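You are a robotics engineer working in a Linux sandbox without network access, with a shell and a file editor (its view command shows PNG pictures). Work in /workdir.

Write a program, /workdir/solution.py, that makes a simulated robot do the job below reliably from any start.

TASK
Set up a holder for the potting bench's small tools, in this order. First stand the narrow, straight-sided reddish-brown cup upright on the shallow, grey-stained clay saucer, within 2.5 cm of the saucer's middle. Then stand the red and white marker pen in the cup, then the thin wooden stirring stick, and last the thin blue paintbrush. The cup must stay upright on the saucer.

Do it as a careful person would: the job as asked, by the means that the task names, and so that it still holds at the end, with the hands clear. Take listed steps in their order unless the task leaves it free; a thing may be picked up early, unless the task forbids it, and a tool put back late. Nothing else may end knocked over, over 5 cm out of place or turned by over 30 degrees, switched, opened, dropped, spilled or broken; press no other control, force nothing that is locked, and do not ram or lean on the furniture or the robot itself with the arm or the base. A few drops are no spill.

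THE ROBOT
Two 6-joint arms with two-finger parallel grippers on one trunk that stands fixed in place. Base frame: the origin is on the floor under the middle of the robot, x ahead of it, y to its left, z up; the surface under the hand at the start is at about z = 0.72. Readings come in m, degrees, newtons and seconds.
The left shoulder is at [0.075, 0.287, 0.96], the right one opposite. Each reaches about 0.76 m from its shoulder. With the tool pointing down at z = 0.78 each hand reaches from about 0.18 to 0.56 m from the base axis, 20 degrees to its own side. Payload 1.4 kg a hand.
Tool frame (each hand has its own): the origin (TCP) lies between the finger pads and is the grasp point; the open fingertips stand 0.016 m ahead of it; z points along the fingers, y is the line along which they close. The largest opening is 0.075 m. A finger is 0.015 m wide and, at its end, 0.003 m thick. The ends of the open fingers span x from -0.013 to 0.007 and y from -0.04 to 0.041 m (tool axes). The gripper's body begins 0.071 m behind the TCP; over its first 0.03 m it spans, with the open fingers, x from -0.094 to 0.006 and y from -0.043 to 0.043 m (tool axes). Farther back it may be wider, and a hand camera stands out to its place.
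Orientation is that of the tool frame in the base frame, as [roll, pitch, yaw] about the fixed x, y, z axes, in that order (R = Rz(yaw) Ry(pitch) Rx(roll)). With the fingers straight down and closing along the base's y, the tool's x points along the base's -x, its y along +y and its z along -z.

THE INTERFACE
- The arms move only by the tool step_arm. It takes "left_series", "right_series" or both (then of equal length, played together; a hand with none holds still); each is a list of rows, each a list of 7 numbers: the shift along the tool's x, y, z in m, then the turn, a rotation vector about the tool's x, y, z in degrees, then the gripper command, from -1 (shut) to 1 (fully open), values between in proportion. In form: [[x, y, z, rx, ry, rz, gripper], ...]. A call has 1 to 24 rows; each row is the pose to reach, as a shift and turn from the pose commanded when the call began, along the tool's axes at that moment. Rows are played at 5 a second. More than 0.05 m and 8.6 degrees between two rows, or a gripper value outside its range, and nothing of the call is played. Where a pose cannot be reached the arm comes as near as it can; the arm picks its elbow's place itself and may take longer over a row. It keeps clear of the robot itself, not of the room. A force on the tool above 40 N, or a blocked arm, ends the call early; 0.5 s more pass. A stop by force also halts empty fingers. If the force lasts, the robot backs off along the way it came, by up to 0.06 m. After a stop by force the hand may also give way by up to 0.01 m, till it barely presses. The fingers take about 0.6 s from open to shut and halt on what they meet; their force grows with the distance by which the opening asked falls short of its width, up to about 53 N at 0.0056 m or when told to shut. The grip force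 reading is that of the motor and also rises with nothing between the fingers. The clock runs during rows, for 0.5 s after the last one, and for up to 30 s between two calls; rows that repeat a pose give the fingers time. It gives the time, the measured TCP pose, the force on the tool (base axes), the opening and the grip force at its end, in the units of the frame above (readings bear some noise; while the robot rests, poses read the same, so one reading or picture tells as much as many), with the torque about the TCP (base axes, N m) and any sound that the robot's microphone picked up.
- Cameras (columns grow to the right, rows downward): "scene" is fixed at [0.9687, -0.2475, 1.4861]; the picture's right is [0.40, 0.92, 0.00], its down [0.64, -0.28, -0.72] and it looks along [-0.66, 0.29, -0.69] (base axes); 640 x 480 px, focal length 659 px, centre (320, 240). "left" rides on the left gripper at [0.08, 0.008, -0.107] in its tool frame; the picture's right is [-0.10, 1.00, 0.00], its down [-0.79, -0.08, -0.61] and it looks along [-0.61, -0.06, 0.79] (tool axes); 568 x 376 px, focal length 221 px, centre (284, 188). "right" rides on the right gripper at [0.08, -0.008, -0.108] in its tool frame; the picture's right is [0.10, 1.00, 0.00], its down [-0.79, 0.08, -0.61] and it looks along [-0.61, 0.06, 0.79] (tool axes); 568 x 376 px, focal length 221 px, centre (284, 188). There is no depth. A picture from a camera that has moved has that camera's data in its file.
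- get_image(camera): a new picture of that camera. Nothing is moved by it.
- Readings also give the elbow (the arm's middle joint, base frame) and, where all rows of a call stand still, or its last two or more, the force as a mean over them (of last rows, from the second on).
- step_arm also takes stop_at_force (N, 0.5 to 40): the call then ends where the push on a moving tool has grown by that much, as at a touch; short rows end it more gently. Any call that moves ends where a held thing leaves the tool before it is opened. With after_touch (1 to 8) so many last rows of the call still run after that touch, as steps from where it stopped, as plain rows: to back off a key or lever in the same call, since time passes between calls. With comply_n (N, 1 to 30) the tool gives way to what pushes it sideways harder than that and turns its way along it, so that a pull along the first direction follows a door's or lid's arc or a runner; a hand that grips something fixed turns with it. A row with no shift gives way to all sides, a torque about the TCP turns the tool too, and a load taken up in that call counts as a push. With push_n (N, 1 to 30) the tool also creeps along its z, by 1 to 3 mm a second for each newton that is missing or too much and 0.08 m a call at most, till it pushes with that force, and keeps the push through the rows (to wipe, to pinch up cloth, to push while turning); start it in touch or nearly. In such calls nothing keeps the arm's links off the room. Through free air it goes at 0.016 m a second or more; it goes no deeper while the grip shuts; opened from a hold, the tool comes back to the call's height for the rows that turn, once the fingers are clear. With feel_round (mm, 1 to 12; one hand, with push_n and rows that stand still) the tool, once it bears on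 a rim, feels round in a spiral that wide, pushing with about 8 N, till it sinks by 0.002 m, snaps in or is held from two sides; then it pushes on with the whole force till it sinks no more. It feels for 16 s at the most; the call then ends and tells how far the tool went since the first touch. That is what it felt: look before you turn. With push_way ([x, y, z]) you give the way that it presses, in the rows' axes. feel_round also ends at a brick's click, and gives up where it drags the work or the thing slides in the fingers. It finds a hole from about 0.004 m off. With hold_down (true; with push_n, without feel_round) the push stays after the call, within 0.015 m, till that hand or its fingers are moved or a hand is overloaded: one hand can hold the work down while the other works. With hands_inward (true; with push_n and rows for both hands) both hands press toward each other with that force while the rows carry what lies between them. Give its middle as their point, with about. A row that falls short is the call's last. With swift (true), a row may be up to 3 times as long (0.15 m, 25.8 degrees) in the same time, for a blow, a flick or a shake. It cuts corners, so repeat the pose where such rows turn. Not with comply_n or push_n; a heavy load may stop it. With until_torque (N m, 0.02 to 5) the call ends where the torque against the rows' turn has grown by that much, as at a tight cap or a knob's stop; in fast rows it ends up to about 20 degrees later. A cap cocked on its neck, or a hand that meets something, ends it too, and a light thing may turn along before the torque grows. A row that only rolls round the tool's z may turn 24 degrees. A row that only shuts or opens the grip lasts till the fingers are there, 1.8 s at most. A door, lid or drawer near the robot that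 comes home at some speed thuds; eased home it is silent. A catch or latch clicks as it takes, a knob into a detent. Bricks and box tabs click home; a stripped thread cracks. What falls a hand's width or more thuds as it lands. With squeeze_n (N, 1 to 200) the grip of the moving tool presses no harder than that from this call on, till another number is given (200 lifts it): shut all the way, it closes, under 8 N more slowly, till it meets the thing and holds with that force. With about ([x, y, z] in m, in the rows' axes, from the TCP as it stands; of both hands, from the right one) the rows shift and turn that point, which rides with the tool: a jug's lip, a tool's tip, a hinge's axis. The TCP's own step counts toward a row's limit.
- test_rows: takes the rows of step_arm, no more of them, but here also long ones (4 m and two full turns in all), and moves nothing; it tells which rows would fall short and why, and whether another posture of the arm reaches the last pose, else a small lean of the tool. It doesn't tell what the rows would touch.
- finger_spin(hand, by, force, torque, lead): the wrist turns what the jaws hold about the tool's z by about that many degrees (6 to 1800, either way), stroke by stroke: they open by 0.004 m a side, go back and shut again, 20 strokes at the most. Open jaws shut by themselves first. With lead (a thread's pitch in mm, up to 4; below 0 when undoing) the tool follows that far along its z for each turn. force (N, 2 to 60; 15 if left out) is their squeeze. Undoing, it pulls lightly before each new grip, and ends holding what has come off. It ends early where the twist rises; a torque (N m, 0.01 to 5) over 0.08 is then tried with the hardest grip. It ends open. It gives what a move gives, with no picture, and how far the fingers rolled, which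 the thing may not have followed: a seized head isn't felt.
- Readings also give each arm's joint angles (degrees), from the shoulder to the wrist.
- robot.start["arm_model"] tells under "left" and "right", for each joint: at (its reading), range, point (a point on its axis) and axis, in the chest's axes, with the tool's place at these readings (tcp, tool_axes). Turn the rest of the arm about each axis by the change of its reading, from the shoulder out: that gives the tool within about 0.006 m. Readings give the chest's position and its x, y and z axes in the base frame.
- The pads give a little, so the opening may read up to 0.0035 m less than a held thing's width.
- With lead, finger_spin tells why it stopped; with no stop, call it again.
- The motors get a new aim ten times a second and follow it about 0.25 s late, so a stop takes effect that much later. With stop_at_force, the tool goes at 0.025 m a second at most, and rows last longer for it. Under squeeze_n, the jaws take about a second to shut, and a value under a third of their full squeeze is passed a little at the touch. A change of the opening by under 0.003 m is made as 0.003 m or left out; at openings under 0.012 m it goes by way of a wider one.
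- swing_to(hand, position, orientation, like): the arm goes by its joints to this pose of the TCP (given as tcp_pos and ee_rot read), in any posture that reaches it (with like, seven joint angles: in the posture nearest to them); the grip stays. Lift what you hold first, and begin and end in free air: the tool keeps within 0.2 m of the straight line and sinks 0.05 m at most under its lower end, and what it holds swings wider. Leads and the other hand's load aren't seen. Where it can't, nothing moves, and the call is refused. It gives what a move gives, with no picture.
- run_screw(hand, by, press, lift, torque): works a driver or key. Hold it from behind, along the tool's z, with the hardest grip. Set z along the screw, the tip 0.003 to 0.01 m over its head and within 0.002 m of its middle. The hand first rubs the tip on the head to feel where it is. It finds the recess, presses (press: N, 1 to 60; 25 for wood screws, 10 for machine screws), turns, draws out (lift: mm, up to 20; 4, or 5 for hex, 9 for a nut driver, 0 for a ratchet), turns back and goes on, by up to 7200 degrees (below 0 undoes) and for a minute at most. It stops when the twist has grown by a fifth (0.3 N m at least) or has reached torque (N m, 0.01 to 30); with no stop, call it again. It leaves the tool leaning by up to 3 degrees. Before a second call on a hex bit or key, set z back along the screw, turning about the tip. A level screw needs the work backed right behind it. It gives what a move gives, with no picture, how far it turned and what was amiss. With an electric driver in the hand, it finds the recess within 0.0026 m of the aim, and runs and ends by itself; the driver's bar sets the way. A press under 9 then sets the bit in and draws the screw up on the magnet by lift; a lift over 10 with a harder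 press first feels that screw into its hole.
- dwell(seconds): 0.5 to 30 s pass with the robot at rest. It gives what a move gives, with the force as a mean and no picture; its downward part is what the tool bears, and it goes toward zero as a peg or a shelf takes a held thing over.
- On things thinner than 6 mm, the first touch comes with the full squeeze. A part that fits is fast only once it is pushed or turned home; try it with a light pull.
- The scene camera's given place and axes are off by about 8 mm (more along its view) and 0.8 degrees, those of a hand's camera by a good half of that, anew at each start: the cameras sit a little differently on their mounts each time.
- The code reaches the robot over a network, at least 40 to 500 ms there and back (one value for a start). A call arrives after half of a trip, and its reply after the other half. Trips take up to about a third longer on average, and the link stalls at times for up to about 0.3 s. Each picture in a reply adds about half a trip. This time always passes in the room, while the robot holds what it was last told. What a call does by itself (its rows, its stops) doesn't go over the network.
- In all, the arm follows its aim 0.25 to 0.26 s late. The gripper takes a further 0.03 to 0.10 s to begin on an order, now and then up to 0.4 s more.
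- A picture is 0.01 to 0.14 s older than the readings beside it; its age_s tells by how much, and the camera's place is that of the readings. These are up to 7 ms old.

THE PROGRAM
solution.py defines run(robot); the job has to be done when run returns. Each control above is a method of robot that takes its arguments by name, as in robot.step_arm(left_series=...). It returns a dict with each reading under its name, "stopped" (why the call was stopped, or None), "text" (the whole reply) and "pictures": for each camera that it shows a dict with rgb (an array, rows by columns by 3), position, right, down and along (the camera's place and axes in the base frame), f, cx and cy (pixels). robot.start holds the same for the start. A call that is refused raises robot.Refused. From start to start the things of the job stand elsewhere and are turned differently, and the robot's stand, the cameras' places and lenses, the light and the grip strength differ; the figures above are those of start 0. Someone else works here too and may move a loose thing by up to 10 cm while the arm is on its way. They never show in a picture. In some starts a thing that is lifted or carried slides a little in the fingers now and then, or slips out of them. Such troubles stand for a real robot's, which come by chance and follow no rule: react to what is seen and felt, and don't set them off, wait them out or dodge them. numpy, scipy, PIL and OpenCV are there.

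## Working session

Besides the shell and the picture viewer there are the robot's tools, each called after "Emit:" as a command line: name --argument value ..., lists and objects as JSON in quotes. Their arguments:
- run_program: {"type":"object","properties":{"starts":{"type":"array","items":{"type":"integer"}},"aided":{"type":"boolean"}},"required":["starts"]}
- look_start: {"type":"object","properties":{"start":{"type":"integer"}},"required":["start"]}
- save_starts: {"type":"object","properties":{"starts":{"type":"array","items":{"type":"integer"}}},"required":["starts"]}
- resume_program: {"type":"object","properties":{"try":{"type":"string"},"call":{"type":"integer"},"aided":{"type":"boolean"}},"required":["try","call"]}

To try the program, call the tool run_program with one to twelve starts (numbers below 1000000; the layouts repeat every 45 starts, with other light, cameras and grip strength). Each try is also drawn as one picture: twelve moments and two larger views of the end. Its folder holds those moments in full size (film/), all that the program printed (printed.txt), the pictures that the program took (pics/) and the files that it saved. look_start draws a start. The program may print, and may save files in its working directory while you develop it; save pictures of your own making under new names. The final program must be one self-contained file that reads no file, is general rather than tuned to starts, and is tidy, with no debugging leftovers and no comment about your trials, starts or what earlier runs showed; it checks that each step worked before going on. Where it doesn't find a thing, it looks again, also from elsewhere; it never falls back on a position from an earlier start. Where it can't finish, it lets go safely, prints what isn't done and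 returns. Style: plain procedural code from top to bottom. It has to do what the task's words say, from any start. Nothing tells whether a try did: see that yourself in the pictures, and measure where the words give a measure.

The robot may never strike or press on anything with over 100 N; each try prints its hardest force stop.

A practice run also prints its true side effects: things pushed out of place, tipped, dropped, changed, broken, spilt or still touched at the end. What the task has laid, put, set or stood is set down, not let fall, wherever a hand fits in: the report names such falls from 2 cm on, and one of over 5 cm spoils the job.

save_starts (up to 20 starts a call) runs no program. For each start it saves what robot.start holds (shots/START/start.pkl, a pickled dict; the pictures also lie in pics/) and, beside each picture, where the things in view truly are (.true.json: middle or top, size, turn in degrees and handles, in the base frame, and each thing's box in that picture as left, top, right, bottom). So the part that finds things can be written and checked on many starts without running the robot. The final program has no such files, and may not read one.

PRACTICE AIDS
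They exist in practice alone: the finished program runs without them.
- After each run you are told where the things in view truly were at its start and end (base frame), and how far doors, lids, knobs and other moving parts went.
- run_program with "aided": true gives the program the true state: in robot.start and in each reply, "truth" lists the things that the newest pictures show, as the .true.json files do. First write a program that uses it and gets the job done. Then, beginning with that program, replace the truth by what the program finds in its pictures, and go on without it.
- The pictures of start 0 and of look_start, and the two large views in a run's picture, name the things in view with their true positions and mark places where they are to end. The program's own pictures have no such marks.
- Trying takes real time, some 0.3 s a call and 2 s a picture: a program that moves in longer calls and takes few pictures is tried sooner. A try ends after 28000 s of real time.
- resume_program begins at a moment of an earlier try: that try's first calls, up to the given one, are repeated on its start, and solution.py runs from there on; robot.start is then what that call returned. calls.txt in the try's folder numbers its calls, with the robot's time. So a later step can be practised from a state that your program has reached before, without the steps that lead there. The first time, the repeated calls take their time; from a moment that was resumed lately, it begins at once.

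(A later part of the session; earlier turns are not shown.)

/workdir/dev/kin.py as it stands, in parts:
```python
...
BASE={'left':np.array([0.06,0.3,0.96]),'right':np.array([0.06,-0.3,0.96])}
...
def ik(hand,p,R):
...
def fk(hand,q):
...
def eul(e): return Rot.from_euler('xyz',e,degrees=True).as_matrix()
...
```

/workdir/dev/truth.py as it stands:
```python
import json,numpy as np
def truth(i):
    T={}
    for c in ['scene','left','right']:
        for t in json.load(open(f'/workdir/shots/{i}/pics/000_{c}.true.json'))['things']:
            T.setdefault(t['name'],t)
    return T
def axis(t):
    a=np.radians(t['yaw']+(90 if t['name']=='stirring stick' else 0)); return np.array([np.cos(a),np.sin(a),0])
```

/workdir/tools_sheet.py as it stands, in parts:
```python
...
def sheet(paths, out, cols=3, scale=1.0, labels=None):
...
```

View /workdir/tmp/a.png

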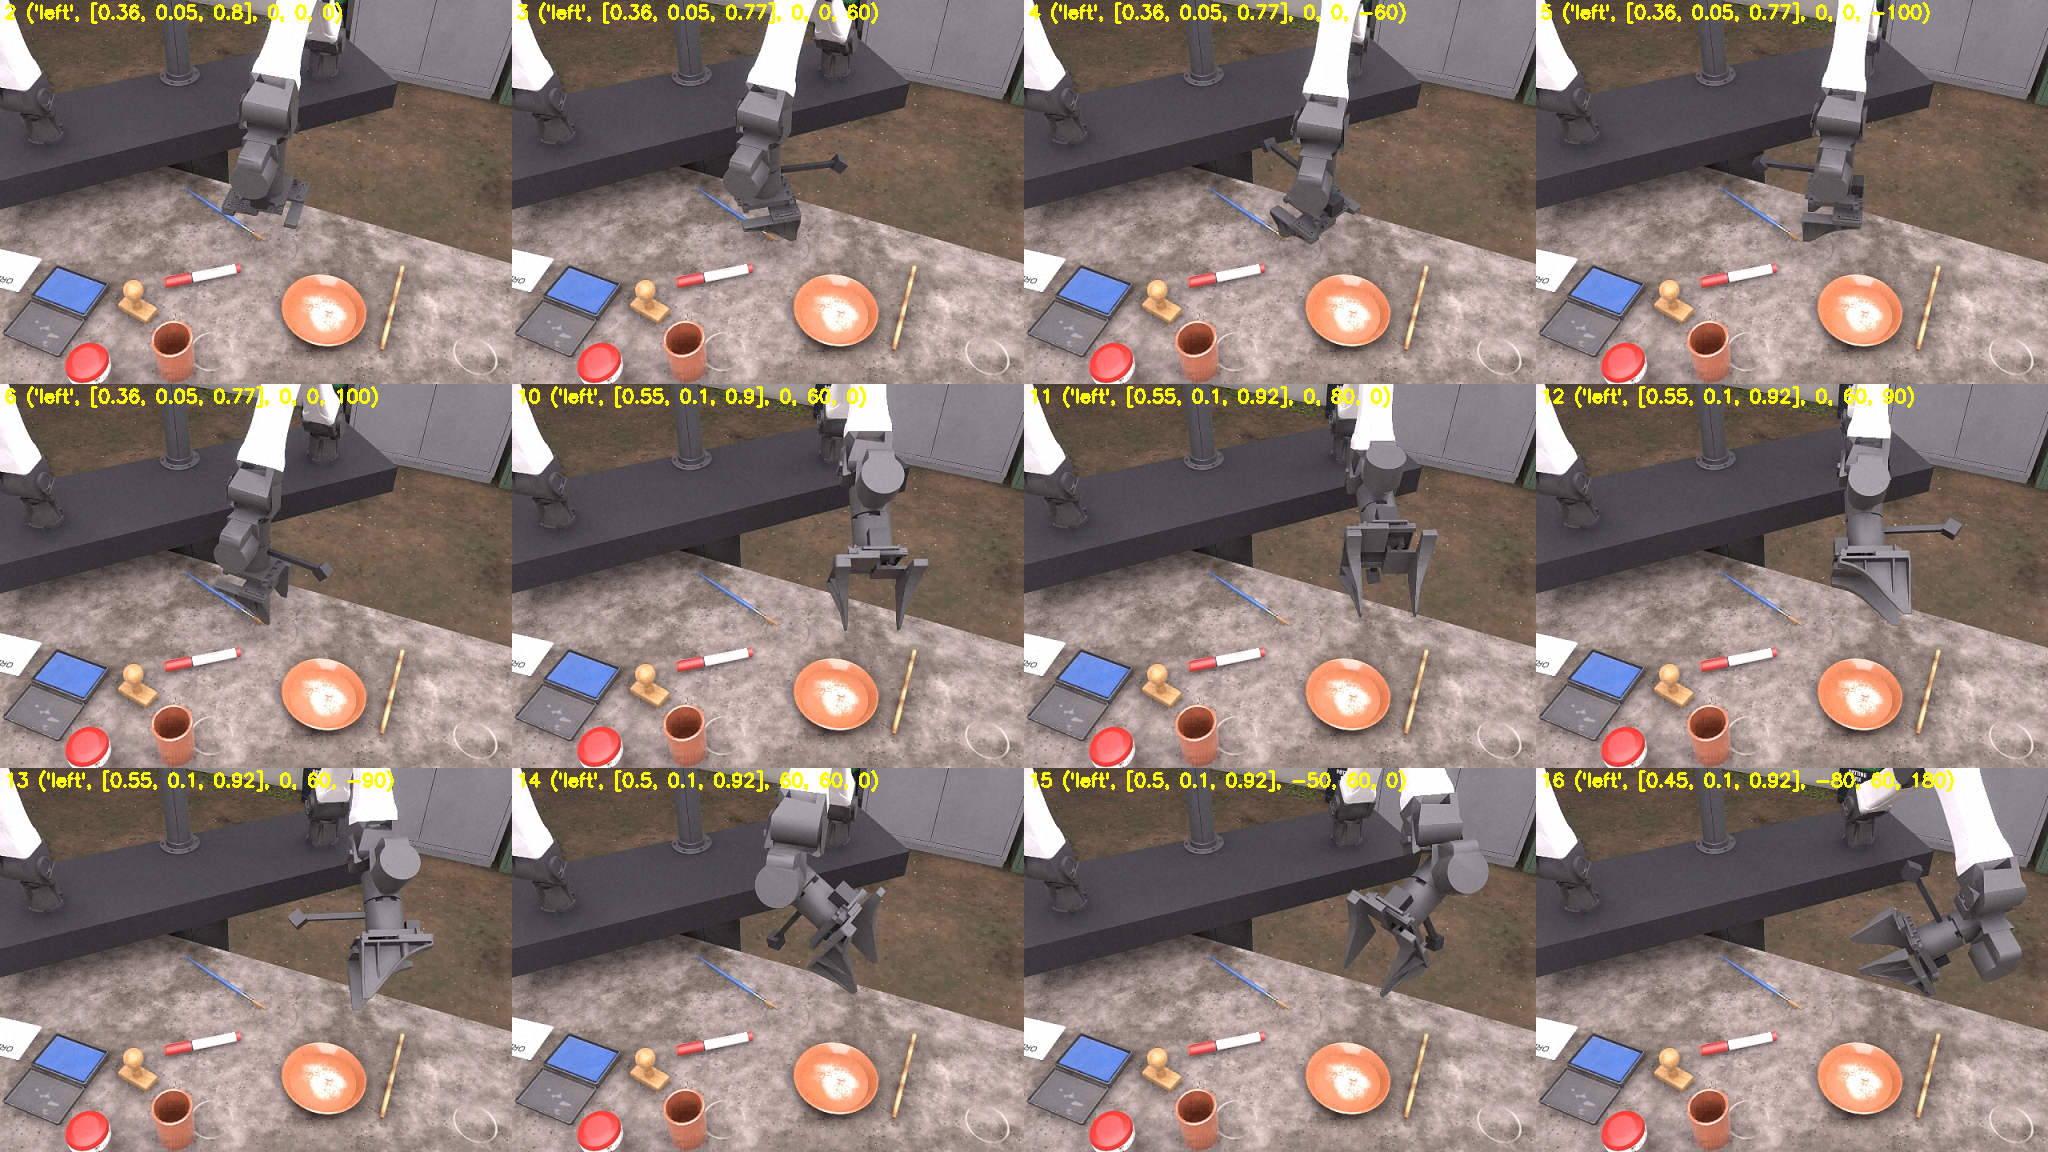

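View /workdir/tmp/b.png

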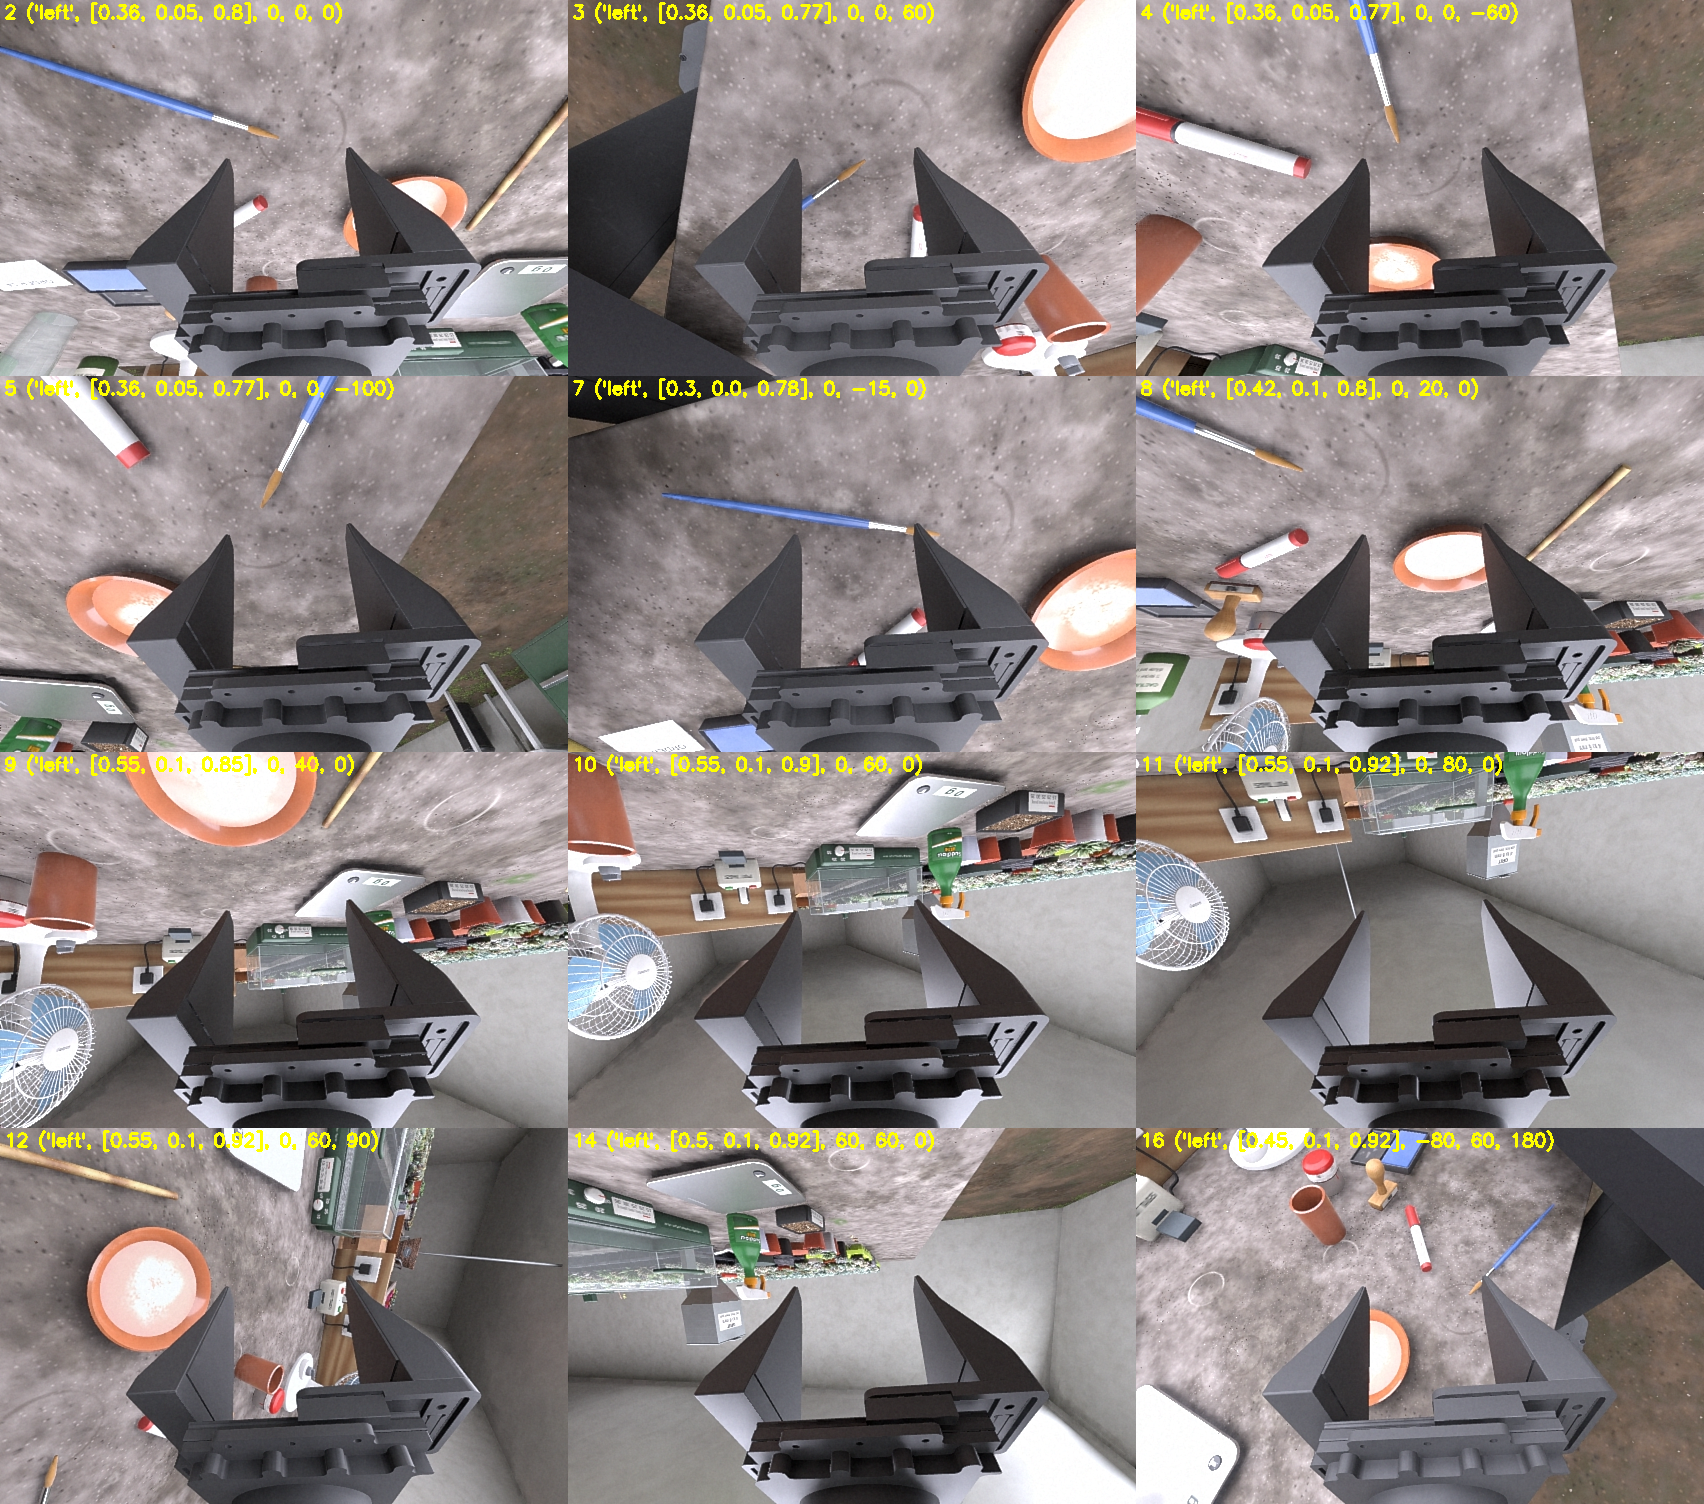

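```bash
cd /workdir; cat > dev/reg.py <<'E'
import numpy as np, cv2, pickle, sys
from scipy.optimize import least_squares
sys.path.insert(0,'/workdir/dev')
from kin import *
ZT=0.72
def camof(p): return dict(t=np.array(p['position'],float),R=Rot.from_matrix(np.stack([p['right'],p['down'],p['along']],1)).as_matrix(),f=p['f'],c=np.array([p['cx'],p['cy']])-0.5)
def proj(cam,P):
    d=(P-cam['t'])@cam['R']; z=np.maximum(d[...,2:],1e-4)
    return cam['c']+cam['f']*d[...,:2]/z
def ray(cam,uv):
    d=(uv-cam['c'])/cam['f']; return np.concatenate([d,np.ones_like(d[...,:1])],-1)@cam['R'].T
def hit(cam,uv,z):
    d=ray(cam,np.asarray(uv,float)); return cam['t']+d*((z-cam['t'][2])/d[...,2:])
RES=0.0015; X0,Y0=0.0,-0.7; NX,NY=620,900
GX,GY=np.meshgrid(X0+RES*np.arange(NX),Y0+RES*np.arange(NY),indexing='ij')
GRID=np.stack([GX,GY,0*GX+ZT],-1)
def ortho(rgb,cam,mask=None):
    g=np.log(rgb.astype(np.float32).mean(2)+8)
    uv=proj(cam,GRID).astype(np.float32)
    d=GRID-cam['t']; dist=np.linalg.norm(d,axis=-1); depth=d@cam['R'][:,2]
    ok=(depth>0.02)&(-d[...,2]/dist>0.3)
    m=np.ones(g.shape,np.float32) if mask is None else mask.astype(np.float32)
    ok&=cv2.remap(m,uv[...,0],uv[...,1],cv2.INTER_LINEAR)>0.99
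    fp=RES*cam['f']/np.maximum(depth,0.02)
    a=cv2.remap(g,uv[...,0],uv[...,1],cv2.INTER_LINEAR); b=cv2.remap(cv2.GaussianBlur(g,(0,0),1.2),uv[...,0],uv[...,1],cv2.INTER_LINEAR)
    w=np.clip((fp-1)/1.5,0,1).astype(np.float32); o=a*(1-w)+b*w
    k=ok.astype(np.float32)
    bl=lambda s:cv2.GaussianBlur(o*k,(0,0),s)/np.maximum(cv2.GaussianBlur(k,(0,0),s),1e-3)
    return (bl(1.0)-bl(7))*k,ok
def tablemask(rgb):
    f=cv2.GaussianBlur(rgb.astype(np.float32),(0,0),1.0)+4
    l=np.log(f); a=l[...,0]-l[...,1]; b=l[...,2]-l[...,1]
    g=f.mean(2); sel=(g>90)&(g<200)
    a0,b0=np.median(a[sel]),np.median(b[sel])
    m=(np.hypot(a-a0,b-b0)<0.13)&(g>0.5*np.median(g[sel]))&(g<235)
    m=cv2.morphologyEx(m.astype(np.uint8),cv2.MORPH_CLOSE,np.ones((3,3),np.uint8))
    return cv2.erode(m,np.ones((5,5),np.uint8))>0
def match(A,okA,B,okB,half,search,stride):
    out=[]
    full=cv2.boxFilter(okA.astype(np.float32),-1,(2*half+1,)*2)>0.85
    full&=cv2.boxFilter(okB.astype(np.float32),-1,(2*half+1,)*2)>0.6
    m=half+search
    for i in range(m,NX-m,stride):
        for j in range(m,NY-m,stride):
            if not full[i,j]: continue
            r=cv2.matchTemplate(B[i-m:i+m+1,j-m:j+m+1],A[i-half:i+half+1,j-half:j+half+1],cv2.TM_CCOEFF_NORMED)
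            _,s,_,(b,a)=cv2.minMaxLoc(r)
            if s<0.45 or not(0<a<2*search and 0<b<2*search): continue
            da=0.5*(r[a-1,b]-r[a+1,b])/(r[a-1,b]-2*s+r[a+1,b]-1e-9); db=0.5*(r[a,b-1]-r[a,b+1])/(r[a,b-1]-2*s+r[a,b+1]-1e-9)
            out.append((i,j,i+a+da-search,j+b+db-search,s))
    o=np.array(out).reshape(-1,5)
    f=lambda v:np.c_[X0+RES*v[:,0],Y0+RES*v[:,1],np.full(len(v),ZT)]
    return f(o[:,:2]),f(o[:,2:4]),o[:,4]
def moved(cam,x): return dict(cam,t=cam['t']+x[:3],R=Rot.from_rotvec(x[3:6]).as_matrix()@cam['R'])
def handmask(shape):
    m=np.ones(shape[:2],np.uint8)
    cv2.fillPoly(m,[np.array([[228,135],[245,165],[245,260],[325,260],[330,130],[350,130],[500,260],[450,376],[120,376],[70,260]])],0)
    return m>0
def register(rgb,cam,M,okM,verbose=False):
    mask=tablemask(rgb)&handmask(rgb.shape)
    for it,(half,search,stride) in enumerate([(18,36,16),(14,10,12),(12,4,10),(12,3,10)]):
        A,ok=ortho(rgb,cam,mask)
        Pa,Pb,s=match(A,ok,M,okM,half,search,stride)
        if len(s)<8: return None
        uv=proj(cam,Pa)
        if it==0:
            H,inl=cv2.findHomography(Pa[:,:2]*1000,Pb[:,:2]*1000,cv2.RANSAC,5.0)
            if H is None: return None
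            k=inl[:,0]>0; uv,Pb=uv[k],Pb[k]
        res=lambda x:((hit(moved(cam,x),uv,ZT)-Pb)[:,:2]/0.0007).ravel()
        sol=least_squares(res,np.zeros(6),loss='cauchy' if it else 'soft_l1',x_scale=[.001]*3+[.005]*3)
        cam=moved(cam,sol.x); e=np.linalg.norm(sol.fun.reshape(-1,2),axis=1)*0.7
        if verbose: print('  ',it,len(s),len(uv),np.median(e).round(2),np.median(s).round(2))
    k=e<2
    return cam,uv[k],Pb[k],np.median(e),len(e)
if __name__=='__main__':
    import time
    L=pickle.load(open(sys.argv[1],'rb'))
    sp=L[0]['pics']['scene']; sc=camof(sp)
    M,okM=ortho(sp['rgb'],sc,tablemask(sp['rgb']))
    cv2.imwrite('/workdir/tmp/map.png',np.clip(128+M*900,0,255)*okM)
    out=[]
    for i,e in enumerate(L):
        for h in ('left','right'):
            if h not in e['pics']: continue
            p=e['pics'][h]; c0=camof(p); t=time.time()
            r=register(p['rgb'],c0,M,okM)
            if r is None: print(i,h,e['tag'],'fail'); continue
            c,uv,P,me,n=r
            print(i,h,e['tag'],'dt',((c['t']-c0['t'])*1000).round(1),'dR',Rot.from_matrix(c['R']@c0['R'].T).as_rotvec(degrees=True).round(2),'n',len(uv),n,'e',me.round(2),'%.1fs'%(time.time()-t))
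            out.append((i,h,c0,c,uv,proj(sc,P)))
    pickle.dump((sc,out),open(sys.argv[1]+'.reg','wb'))
E
python3 dev/reg.py runs/005_start0/log.pkl
```

```text
0 left start dt [16.3 -4.7  1. ] dR [-0.38 -1.63 -1.07] n 374 403 e 0.38 0.6s
0 right start dt [11.   4.3  9.3] dR [-1.19  2.83  2.65] n 535 553 e 0.56 0.7s
1 left ('left', [0.36, 0.05, 0.9], 0, 0, 0) dt [11.4 -9.4  0.9] dR [-0.33 -1.6  -1.19] n 630 635 e 0.54 0.7s
2 left ('left', [0.36, 0.05, 0.8], 0, 0, 0) dt [11.3 -9.2  0.9] dR [-0.33 -1.68 -1.21] n 312 319 e 0.47 0.5s
3 left ('left', [0.36, 0.05, 0.77], 0, 0, 60) dt [ 5.3 -8.   2.5] dR [-0.57 -1.59 -0.69] n 123 124 e 0.33 0.3s
4 left ('left', [0.36, 0.05, 0.77], 0, 0, -60) dt [14.7 -3.5 -0.6] dR [ 0.07 -1.94 -1.2 ] n 109 111 e 0.38 0.3s
5 left ('left', [0.36, 0.05, 0.77], 0, 0, -100) dt [12.7  1.2  0.5] dR [ 0.18 -1.98 -1.06] n 122 124 e 0.31 0.3s
6 left ('left', [0.36, 0.05, 0.77], 0, 0, 100) dt [ 2.4 -3.9  4.3] dR [-0.61 -1.37 -0.88] n 115 116 e 0.2 0.4s
7 left ('left', [0.3, 0.0, 0.78], 0, -15, 0) dt [10.9 -8.9 -4.2] dR [-0.91 -1.76 -1.15] n 229 239 e 0.42 0.4s
8 left ('left', [0.42, 0.1, 0.8], 0, 20, 0) dt [12.2 -7.6  4.6] dR [ 0.04 -1.59 -0.91] n 237 242 e 0.43 0.5s
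9 left ('left', [0.55, 0.1, 0.85], 0, 40, 0) dt [11.3 -6.5  7.7] dR [ 0.2 -1.3 -0.8] n 152 154 e 0.3 0.4s
10 left ('left', [0.55, 0.1, 0.9], 0, 60, 0) fail
11 left ('left', [0.55, 0.1, 0.92], 0, 80, 0) fail
12 left ('left', [0.55, 0.1, 0.92], 0, 60, 90) dt [ 1.4 -6.5  3.4] dR [ 0.21 -0.98 -0.27] n 47 48 e 0.23 0.3s
13 left ('left', [0.55, 0.1, 0.92], 0, 60, -90) dt [6.3 3.5 1.9] dR [ 0.54 -2.04 -0.37] n 48 50 e 0.32 0.3s
14 left ('left', [0.5, 0.1, 0.92], 60, 60, 0) dt [13.3 -2.3  5.2] dR [-0.22 -1.56 -0.61] n 98 99 e 0.19 0.4s
15 left ('left', [0.5, 0.1, 0.92], -50, 60, 0) dt [ 8.  -4.2  8.8] dR [ 0.35 -1.49 -0.59] n 242 243 e 0.3 0.5s
16 left ('left', [0.45, 0.1, 0.92], -80, 60, 180) dt [10.7  0.7 -8.5] dR [ 0.41 -2.04 -1.4 ] n 432 439 e 0.37 0.6s
17 left ('left', [0.45, 0.1, 0.92], 0, 20, 0) dt [13.5 -6.   4.2] dR [-0.04 -1.49 -0.74] n 318 326 e 0.49 0.6s
18 left ('left', [0.36, 0.05, 0.8], 0, 0, 0) dt [12.5 -7.8  1. ] dR [-0.33 -1.68 -0.9 ] n 315 322 e 0.52 0.5s
19 left ('left', [0.3, 0.3, 0.95], 0, 0, 0) dt [18.2 -4.3  1.6] dR [ 0.61 -1.76 -1.12] n 411 426 e 0.42 0.5s
20 right ('right', [0.36, -0.1, 0.9], 0, 0, 0) dt [13.   2.3  4.1] dR [-3.55 -1.26  2.58] n 181 184 e 0.37 0.4s
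21 right ('right', [0.33, -0.1, 0.8], 0, 0, 0) dt [15.9  2.   4.5] dR [-3.66 -1.27  2.42] n 135 137 e 0.34 0.3s
22 right ('right', [0.33, -0.1, 0.78], 0, 0, 60) dt [12.2  0.2 -2.1] dR [-3.87 -0.74  2.81] n 189 190 e 0.43 0.4s
23 right ('right', [0.33, -0.1, 0.78], 0, 0, -60) dt [17.1  8.2 10.6] dR [-4.17 -1.11  2.59] n 227 231 e 0.47 0.4s
24 right ('right', [0.33, -0.05, 0.78], 0, -10, 0) dt [18.4  3.   3.6] dR [-2.9  -1.45  3.24] n 139 141 e 0.4 0.4s
25 right ('right', [0.42, -0.05, 0.85], 0, 20, 0) dt [13.4  3.1  3.4] dR [-4.48 -0.95  1.76] n 267 270 e 0.3 0.5s
26 right ('right', [0.6, -0.1, 0.88], 0, 50, 0) dt [23.3 -9.7 38.5] dR [-3.11  9.67 -1.06] n 24 33 e 1.35 0.4s
27 right ('right', [0.55, 0.0, 0.92], 0, 80, 0) fail
28 right ('right', [0.42, -0.05, 0.9], 0, 20, 0) dt [14.   1.8  3. ] dR [-4.42 -0.95  1.49] n 296 299 e 0.31 0.5s[ WARN:0@0.677] global loadsave.cpp:1063 imwrite_ Unsupported depth image for selected encoder is fallbacked to CV_8U.
```

View /workdir/tmp/map.png

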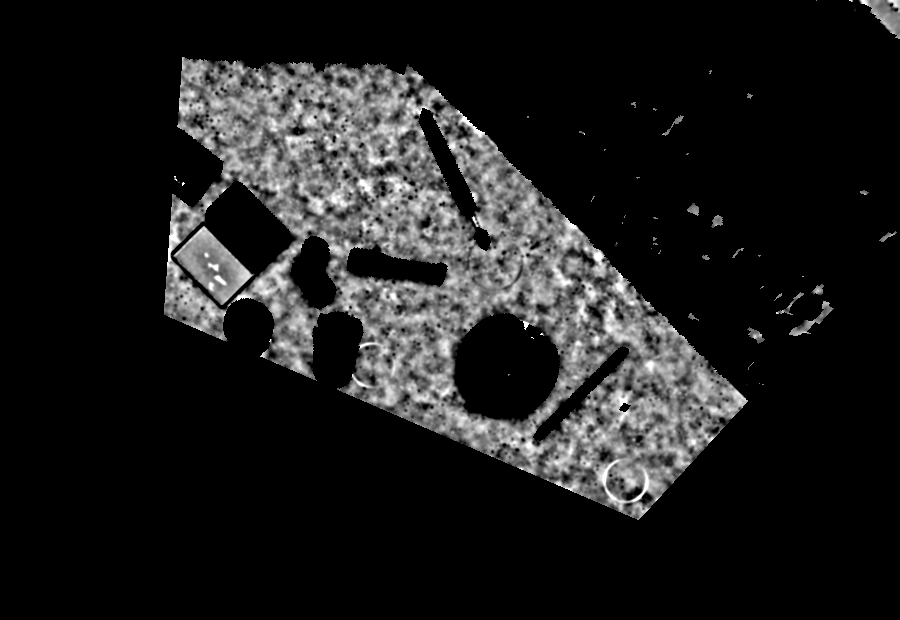

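```bash
cd /workdir; cat > dev/ba.py <<'E'
from reg import *
from truth import *
L=pickle.load(open(sys.argv[1],'rb')); sc,V=pickle.load(open(sys.argv[1]+'.reg','rb'))
V=[v for v in V if len(v[4])>40]
rng=np.random.default_rng(0)
D=[]
for i,h,c0,c,uv,suv in V:
    r=L[i]['read']; p,R=np.array(r[h+'_tcp_pos']),eul(r[h+'_ee_rot'])
    k=rng.permutation(len(uv))[:80]
    D.append(dict(i=i,h=h,q=ik(h,p,R)[0],mt=R.T@(c0['t']-p),mR=R.T@c0['R'],c=c,uv=uv[k],suv=suv[k]))
for h in BASE:
    d=[x for x in D if x['h']==h]
    print(h,np.array([x['mt'] for x in d]).mean(0).round(4),np.array([x['mt'] for x in d]).std(0).round(4),np.array([rv for rv in [Rot.from_matrix(x['mR']).as_rotvec(degrees=True) for x in d]]).std(0))
def cam_model(d,x):
    o=6+12*(d['h']=='right'); a=x[o:o+12]
    p,R,_=fk(d['h'],d['q']+a[:6])
    return dict(d['c'],t=p+R@(d['mt']+a[6:9]),R=R@Rot.from_rotvec(a[9:12]).as_matrix()@d['mR'])
def und(cam,uv,k1):
    n=(uv-cam['c'])/cam['f']; return cam['c']+cam['f']*n*(1+k1*(n*n).sum(1,keepdims=True))
# free cameras first
def res0(x):
    s=moved(sc,np.r_[0,0,0,x[:2],0]); out=[]
    for n,d in enumerate(D):
        c=moved(d['c'],x[6+6*n:12+6*n]); c['f']=c['f']*(1+x[2])
        out.append((hit(c,und(c,d['uv'],x[3]),ZT)-hit(s,und(s,d['suv'],x[4]),ZT))[:,:2].ravel()/0.0004)
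    return np.concatenate(out+[x[5:6]])
sol=least_squares(res0,np.zeros(6+6*len(D)),loss='soft_l1',x_scale=0.003)
print('free: tilt',np.degrees(sol.x[:2]),'f,k1,k1s',sol.x[2:5],'med',np.median(abs(sol.fun))*0.4)
def res(x):
    s=moved(sc,x[:6]); out=[]
    for d in D:
        out.append((hit(cam_model(d,x),d['uv'],ZT)-hit(s,d['suv'],ZT))[:,:2].ravel()/0.001)
    sig=np.r_[[0.008]*3,[0.014]*3,np.tile(np.r_[[0.01]*3,[0.05]*3,[0.004]*3,[0.008]*3],2)]
    return np.concatenate(out+[x/sig*3])
sol=least_squares(res,np.zeros(30),loss='soft_l1',x_scale=0.003); x=sol.x
print('scene',(x[:3]*1000).round(1),np.degrees(x[3:6]).round(2),'med',np.median(abs(sol.fun)))
for o in (6,18): print('dq',np.degrees(x[o:o+6]).round(2),'mount',(x[o+6:o+9]*1000).round(1),np.degrees(x[o+9:o+12]).round(2))
s=moved(sc,x[:6])
for d in D:
    c=cam_model(d,x); P=hit(s,d['suv'],ZT)
    so=least_squares(lambda y:((hit(moved(c,y),d['uv'],ZT)-P)[:,:2]/0.0004).ravel(),np.zeros(6),loss='soft_l1',x_scale=0.003)
    print(d['i'],d['h'],np.degrees(d['q']).round(0),(so.x[:3]*1000).round(1),np.degrees(so.x[3:]).round(2),(np.median(abs(so.fun))*0.4).round(2))
pickle.dump((s,x),open(sys.argv[1]+'.ba','wb'))
E
cd dev; python3 ba.py ../runs/005_start0/log.pkl
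```

```text
left [ 0.0813  0.0082 -0.1071] [0.0002 0.0003 0.0002] [0.07173436 0.08225795 0.07709413]
right [ 0.0793 -0.0089 -0.1084] [0.0002 0.0001 0.0001] [0.04562892 0.03167436 0.03489451]
free: tilt [0.58409373 0.13579443] f,k1,k1s [ 1.37989122e-04 -1.70672549e-05 -2.58086415e-04] med 0.11783311471016966
scene [ -4.7 -20.5  -0.9] [ 0.38  0.46 -0.57] med 0.7997327272044052
dq [-1.41  0.16 -0.32 -1.14  0.66  0.12] mount [-4.2 -3.8 -4.4] [ 0.04 -0.43  0.11]
dq [ 0.02  1.66 -1.4   1.94 -3.61 -2.28] mount [ 1.4 -0.  -8.1] [-0.43 -0.4  -0.02]
0 left [-42.  13.  88.  79.  -0. -42.] [-1.3 -2.1  1.5] [ 0.1  -0.06  0.23] 0.22
0 right [-38.   5.  92.  83.  -0. -38.] [-7.3  4.2 -1.4] [-0.33 -0.81 -0.17] 0.16
1 left [-40.  38.  72.  71.  -0.  -0.] [-0.7 -2.4  0.9] [ 0.25 -0.01 -0.08] 0.22
2 left [-40.  44.  84.  51.   0.  -0.] [-0.9 -2.   0.3] [ 0.28 -0.1  -0.05] 0.21
3 left [-45.  44.  93.  43.  -0.  54.] [-1.5 -1.3  1.2] [ 0.58 -0.47  0.45] 0.16
4 left [-35.  44.  93.  43.   0. -54.] [-1.2 -1.1 -0.6] [ 0.18 -0.21  0.07] 0.15
5 left [-34.  40. 103.  39.   0. -93.] [-1.7  0.7 -0. ] [-0.27 -0.15  0.03] 0.16
6 left [-46.  39. 103.  38.   0.  93.] [-2.2 -0.1  0.8] [ 0.36 -0.56  0.4 ] 0.12
7 left [-51.  61.  62.  71.   0.   0.] [ 1.  -2.1 -2.3] [ 0.18 -0.26  0.21] 0.15
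8 left [-29.  34. 104.  23.   0.  -0.] [-0.4 -0.8  1.3] [ 0.25  0.16 -0.1 ] 0.18
9 left [-22.  37.  92.  12.   0.  -0.] [ 1.1 -0.8  2.2] [ 0.25  0.42 -0.1 ] 0.14
12 left [-29.  25. 119. -23.   6.  87.] [-0.9 -0.6  3. ] [0.4  0.12 0.38] 0.16
13 left [-16.  25. 119. -23.  -5. -86.] [-2.2  0.1 -0.6] [ 0.11 -0.18 -0.24] 0.19
14 left [-38.  32.  88.  34.  56. -61.] [0.7 2.9 3. ] [-0.42  0.26  0.01] 0.13
15 left [-12.  27. 100.  16. -50.  44.] [-1.  -0.9  4.6] [0.61 0.12 0.07] 0.12
16 left [ -6.  52.  72.  75. -57. -67.] [-1.5 -0.9  1.4] [-0.08 -0.45 -0.21] 0.15
17 left [-27.  30.  81.  50.  -0.  -1.] [ 0.8 -0.1  1.1] [0.14 0.19 0.22] 0.21
18 left [-40.  44.  84.  51.   0.  -0.] [ 0.4 -0.7  0.5] [ 0.29 -0.07  0.23] 0.18
19 left [ -1.   4. 108.  68.   0.  -0.] [-2.  -0.9  0.3] [-0.1  -0.24  0.  ] 0.26
20 right [34. 31. 83. 66.  0. -0.] [-4.   1.  -0.1] [-0.1  -0.61 -0.1 ] 0.24
21 right [ 36.  34. 102.  44.   0.   0.] [-2.6  0.5 -1.1] [-0.1  -0.66 -0.29] 0.18
22 right [ 31.  34. 110.  37.   0.  54.] [-1.4 -0.  -1.8] [-0.01 -0.44 -0.13] 0.15
23 right [ 43.  34. 110.  37.   0. -54.] [-4.4  1.   0.1] [-0.35 -0.74 -0.32] 0.15
24 right [43. 51. 79. 59. -0. -0.] [-1.3  1.3 -1.2] [ 0.07 -0.81 -0.08] 0.18
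25 right [35. 34. 92. 35. -0. -0.] [-2.3  3.9  0.9] [-0.58 -0.28 -0.09] 0.23
28 right [35. 30. 86. 45.  0. -0.] [-1.6  2.2  0.5] [-0.47 -0.26 -0.32] 0.19
```

```bash
cd /workdir/dev; cat > look1.py <<'E'
from reg import *
sys.path.insert(0,'/workdir'); from tools_sheet import sheet
f='../runs/005_start0/log.pkl'
L=pickle.load(open(f,'rb')); s,x=pickle.load(open(f+'.ba','rb'))
prev={}
for e in L:
    for h in BASE:
        r=e['read']; q=ik(h,np.array(r[h+'_tcp_pos']),eul(r[h+'_ee_rot']))[0]; qc=ik(h,*e['cmd'][h])[0]
        if h in prev and abs(qc-prev[h]).max()>1e-3: print(h[0],'dq',np.degrees(qc-prev[h]).round(0),'err',np.degrees(q-qc).round(2))
        prev[h]=qc
ims=[]
for i,plane in [(12,'xz'),(13,'xz'),(10,'yz'),(16,'xz')]:
    e=L[i]; r=e['read']; h='left'
    q=ik(h,np.array(r[h+'_tcp_pos']),eul(r[h+'_ee_rot']))[0]+x[6:12]; p,R,J=fk(h,q)
    # resample the picture on a plane of the tool frame
    a,b=np.meshgrid(np.arange(-0.15,0.15,0.0004),np.arange(-0.30,0.04,0.0004))
    loc=np.stack([a,0*a,b],-1) if plane=='xz' else np.stack([0*a-0.044,a,b],-1)
    uv=proj(s,p+loc@R.T).astype(np.float32)
    im=cv2.remap(e['pics']['scene']['rgb'][:,:,::-1].copy(),uv[...,0],uv[...,1],cv2.INTER_CUBIC)
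    im=np.clip(255*(im/255.)**0.7,0,255).astype(np.uint8)
    for v in np.arange(-0.14,0.15,0.02):
        c=int((v+0.15)/0.0004); im[::4,c]=(0,255,255); cv2.putText(im,'%d'%round(v*1000),(c-12,12),0,0.4,(0,0,255),1)
    for v in np.arange(-0.28,0.04,0.02):
        c=int((v+0.30)/0.0004); im[c,::4]=(0,255,255); cv2.putText(im,'%d'%round(v*1000),(0,c),0,0.4,(0,0,255),1)
    print(i,'camera in tool frame',(R.T@(s['t']-p)).round(2))
    ims.append(im)
sheet(ims[:3],'../tmp/a.png',3)
im=L[2]['pics']['left']['rgb'][120:376,100:500,::-1]
cv2.imwrite('../tmp/b.png',cv2.resize(np.clip(255*(im/255.)**0.7,0,255).astype(np.uint8),None,fx=4,fy=4,interpolation=cv2.INTER_CUBIC))
E
python3 look1.py
```

```text
l dq [  2.  25. -16.  -9.  -0.  42.] err [-0.22 -0.64  0.11  0.63 -0.   -0.43]
l dq [ -0.   6.  12. -19.   0.  -0.] err [-0.22 -0.79  0.14 -0.05  0.01 -0.43]
l dq [-5. -1.  9. -8.  0. 55.] err [ 0.19 -0.44 -0.05  0.34 -0.02 -0.41]
l dq [  11.   -0.    0.   -0.   -0. -109.] err [-0.14 -0.14 -0.03  0.03  0.02  0.36]
l dq [  1.  -5.  10.  -4.  -0. -39.] err [-0.32  0.58 -0.07  0.29  0.05  0.17]
l dq [-13.   0.  -0.   0.   0. 187.] err [ 0.18  0.23  0.18 -0.01  0.02 -0.53]
l dq [ -5.  22. -40.  33.  -0. -94.] err [ 0.31 -0.5  -0.04  0.13  0.07  0.26]
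l dq [ 22. -29.  43. -49.   0.   0.] err [-0.18  1.03 -1.13  0.8   0.04 -0.12]
l dq [  7.   5. -14. -11.   0.  -0.] err [-0.18 -0.66  0.24  0.62  0.05 -0.06]
l dq [  0. -12.  20. -29.  -0.   0.] err [-0.19  0.75 -0.61  0.55  0.05 -0.15]
l dq [  0.   1.  15. -36.  -0.  -0.] err [-0.05  0.02 -0.42  0.2  -0.15 -0.11]
l dq [-7. -2. -8. 30.  6. 87.] err [ 0.13  0.65  0.61 -0.36 -0.13 -0.16]
l dq [  13.    0.   -0.    0.  -11. -173.] err [-0.38  0.67  0.03  0.18  0.5   0.28]
l dq [-23.   8. -31.  57.  62.  26.] err [ 0.19 -0.27 -0.34  0.53 -0.48 -0.42]
l dq [  27.   -6.   12.  -18. -107.  105.] err [-0.16  0.75 -0.21  0.27  0.17 -0.3 ]
l dq [   6.   26.  -28.   60.   -7. -112.] err [-0.26 -0.57  0.29 -0.29  0.51  0.17]
l dq [-22. -23.  10. -26.  58.  67.] err [ 0.16  0.9  -0.61  0.61 -0.21 -0.56]
l dq [-13.  16.   2.   2.   0.  -0.] err [ 0.25 -0.52 -0.21 -0.18  0.   -0.06]
l dq [ 40. -42.  24.  17.   0.   0.] err [-0.51  0.72 -0.55 -0.27  0.2  -0.31]
r dq [ 72.  26.  -9. -18.  -0.  38.] err [-0.11 -0.43  0.1   0.43  0.3  -0.32]
r dq [  3.   3.  20. -23.   0.  -0.] err [-0.23 -0.41 -0.61  0.42  0.1   0.1 ]
r dq [-6. -1.  7. -6.  0. 54.] err [ 0.16  0.42  0.14 -0.13  0.06 -0.21]
r dq [  12.    0.    0.    0.   -0. -108.] err [-0.06  0.34  0.06 -0.01  0.16  0.07]
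r dq [  0.  19. -31.  23.   0.  54.] err [-0.09 -0.85  0.83 -0.69 -0.08 -0.49]
r dq [ -8. -19.  14. -24.   0.  -0.] err [ 0.17  1.11 -0.73  0.51 -0.05 -0.14]
r dq [-14.   7.  -5. -31.  -0.   0.] err [ 0.12 -0.99  1.15 -0.26  0.02 -0.1 ]
r dq [ 11.  -6.  28. -52.   0.  -0.] err [-0.14  1.15 -0.04 -0.21  0.09  0.2 ]
r dq [  3.  -4. -29.  93.   0.  -0.] err [-0.1   0.61  0.87 -0.38  0.07 -0.21]
12 camera in tool frame [-0.16  0.75  0.17]
13 camera in tool frame [ 0.15 -0.75  0.17]
10 camera in tool frame [-0.77 -0.16  0.17]
16 camera in tool frame [ 0.55 -0.63 -0.14]
```

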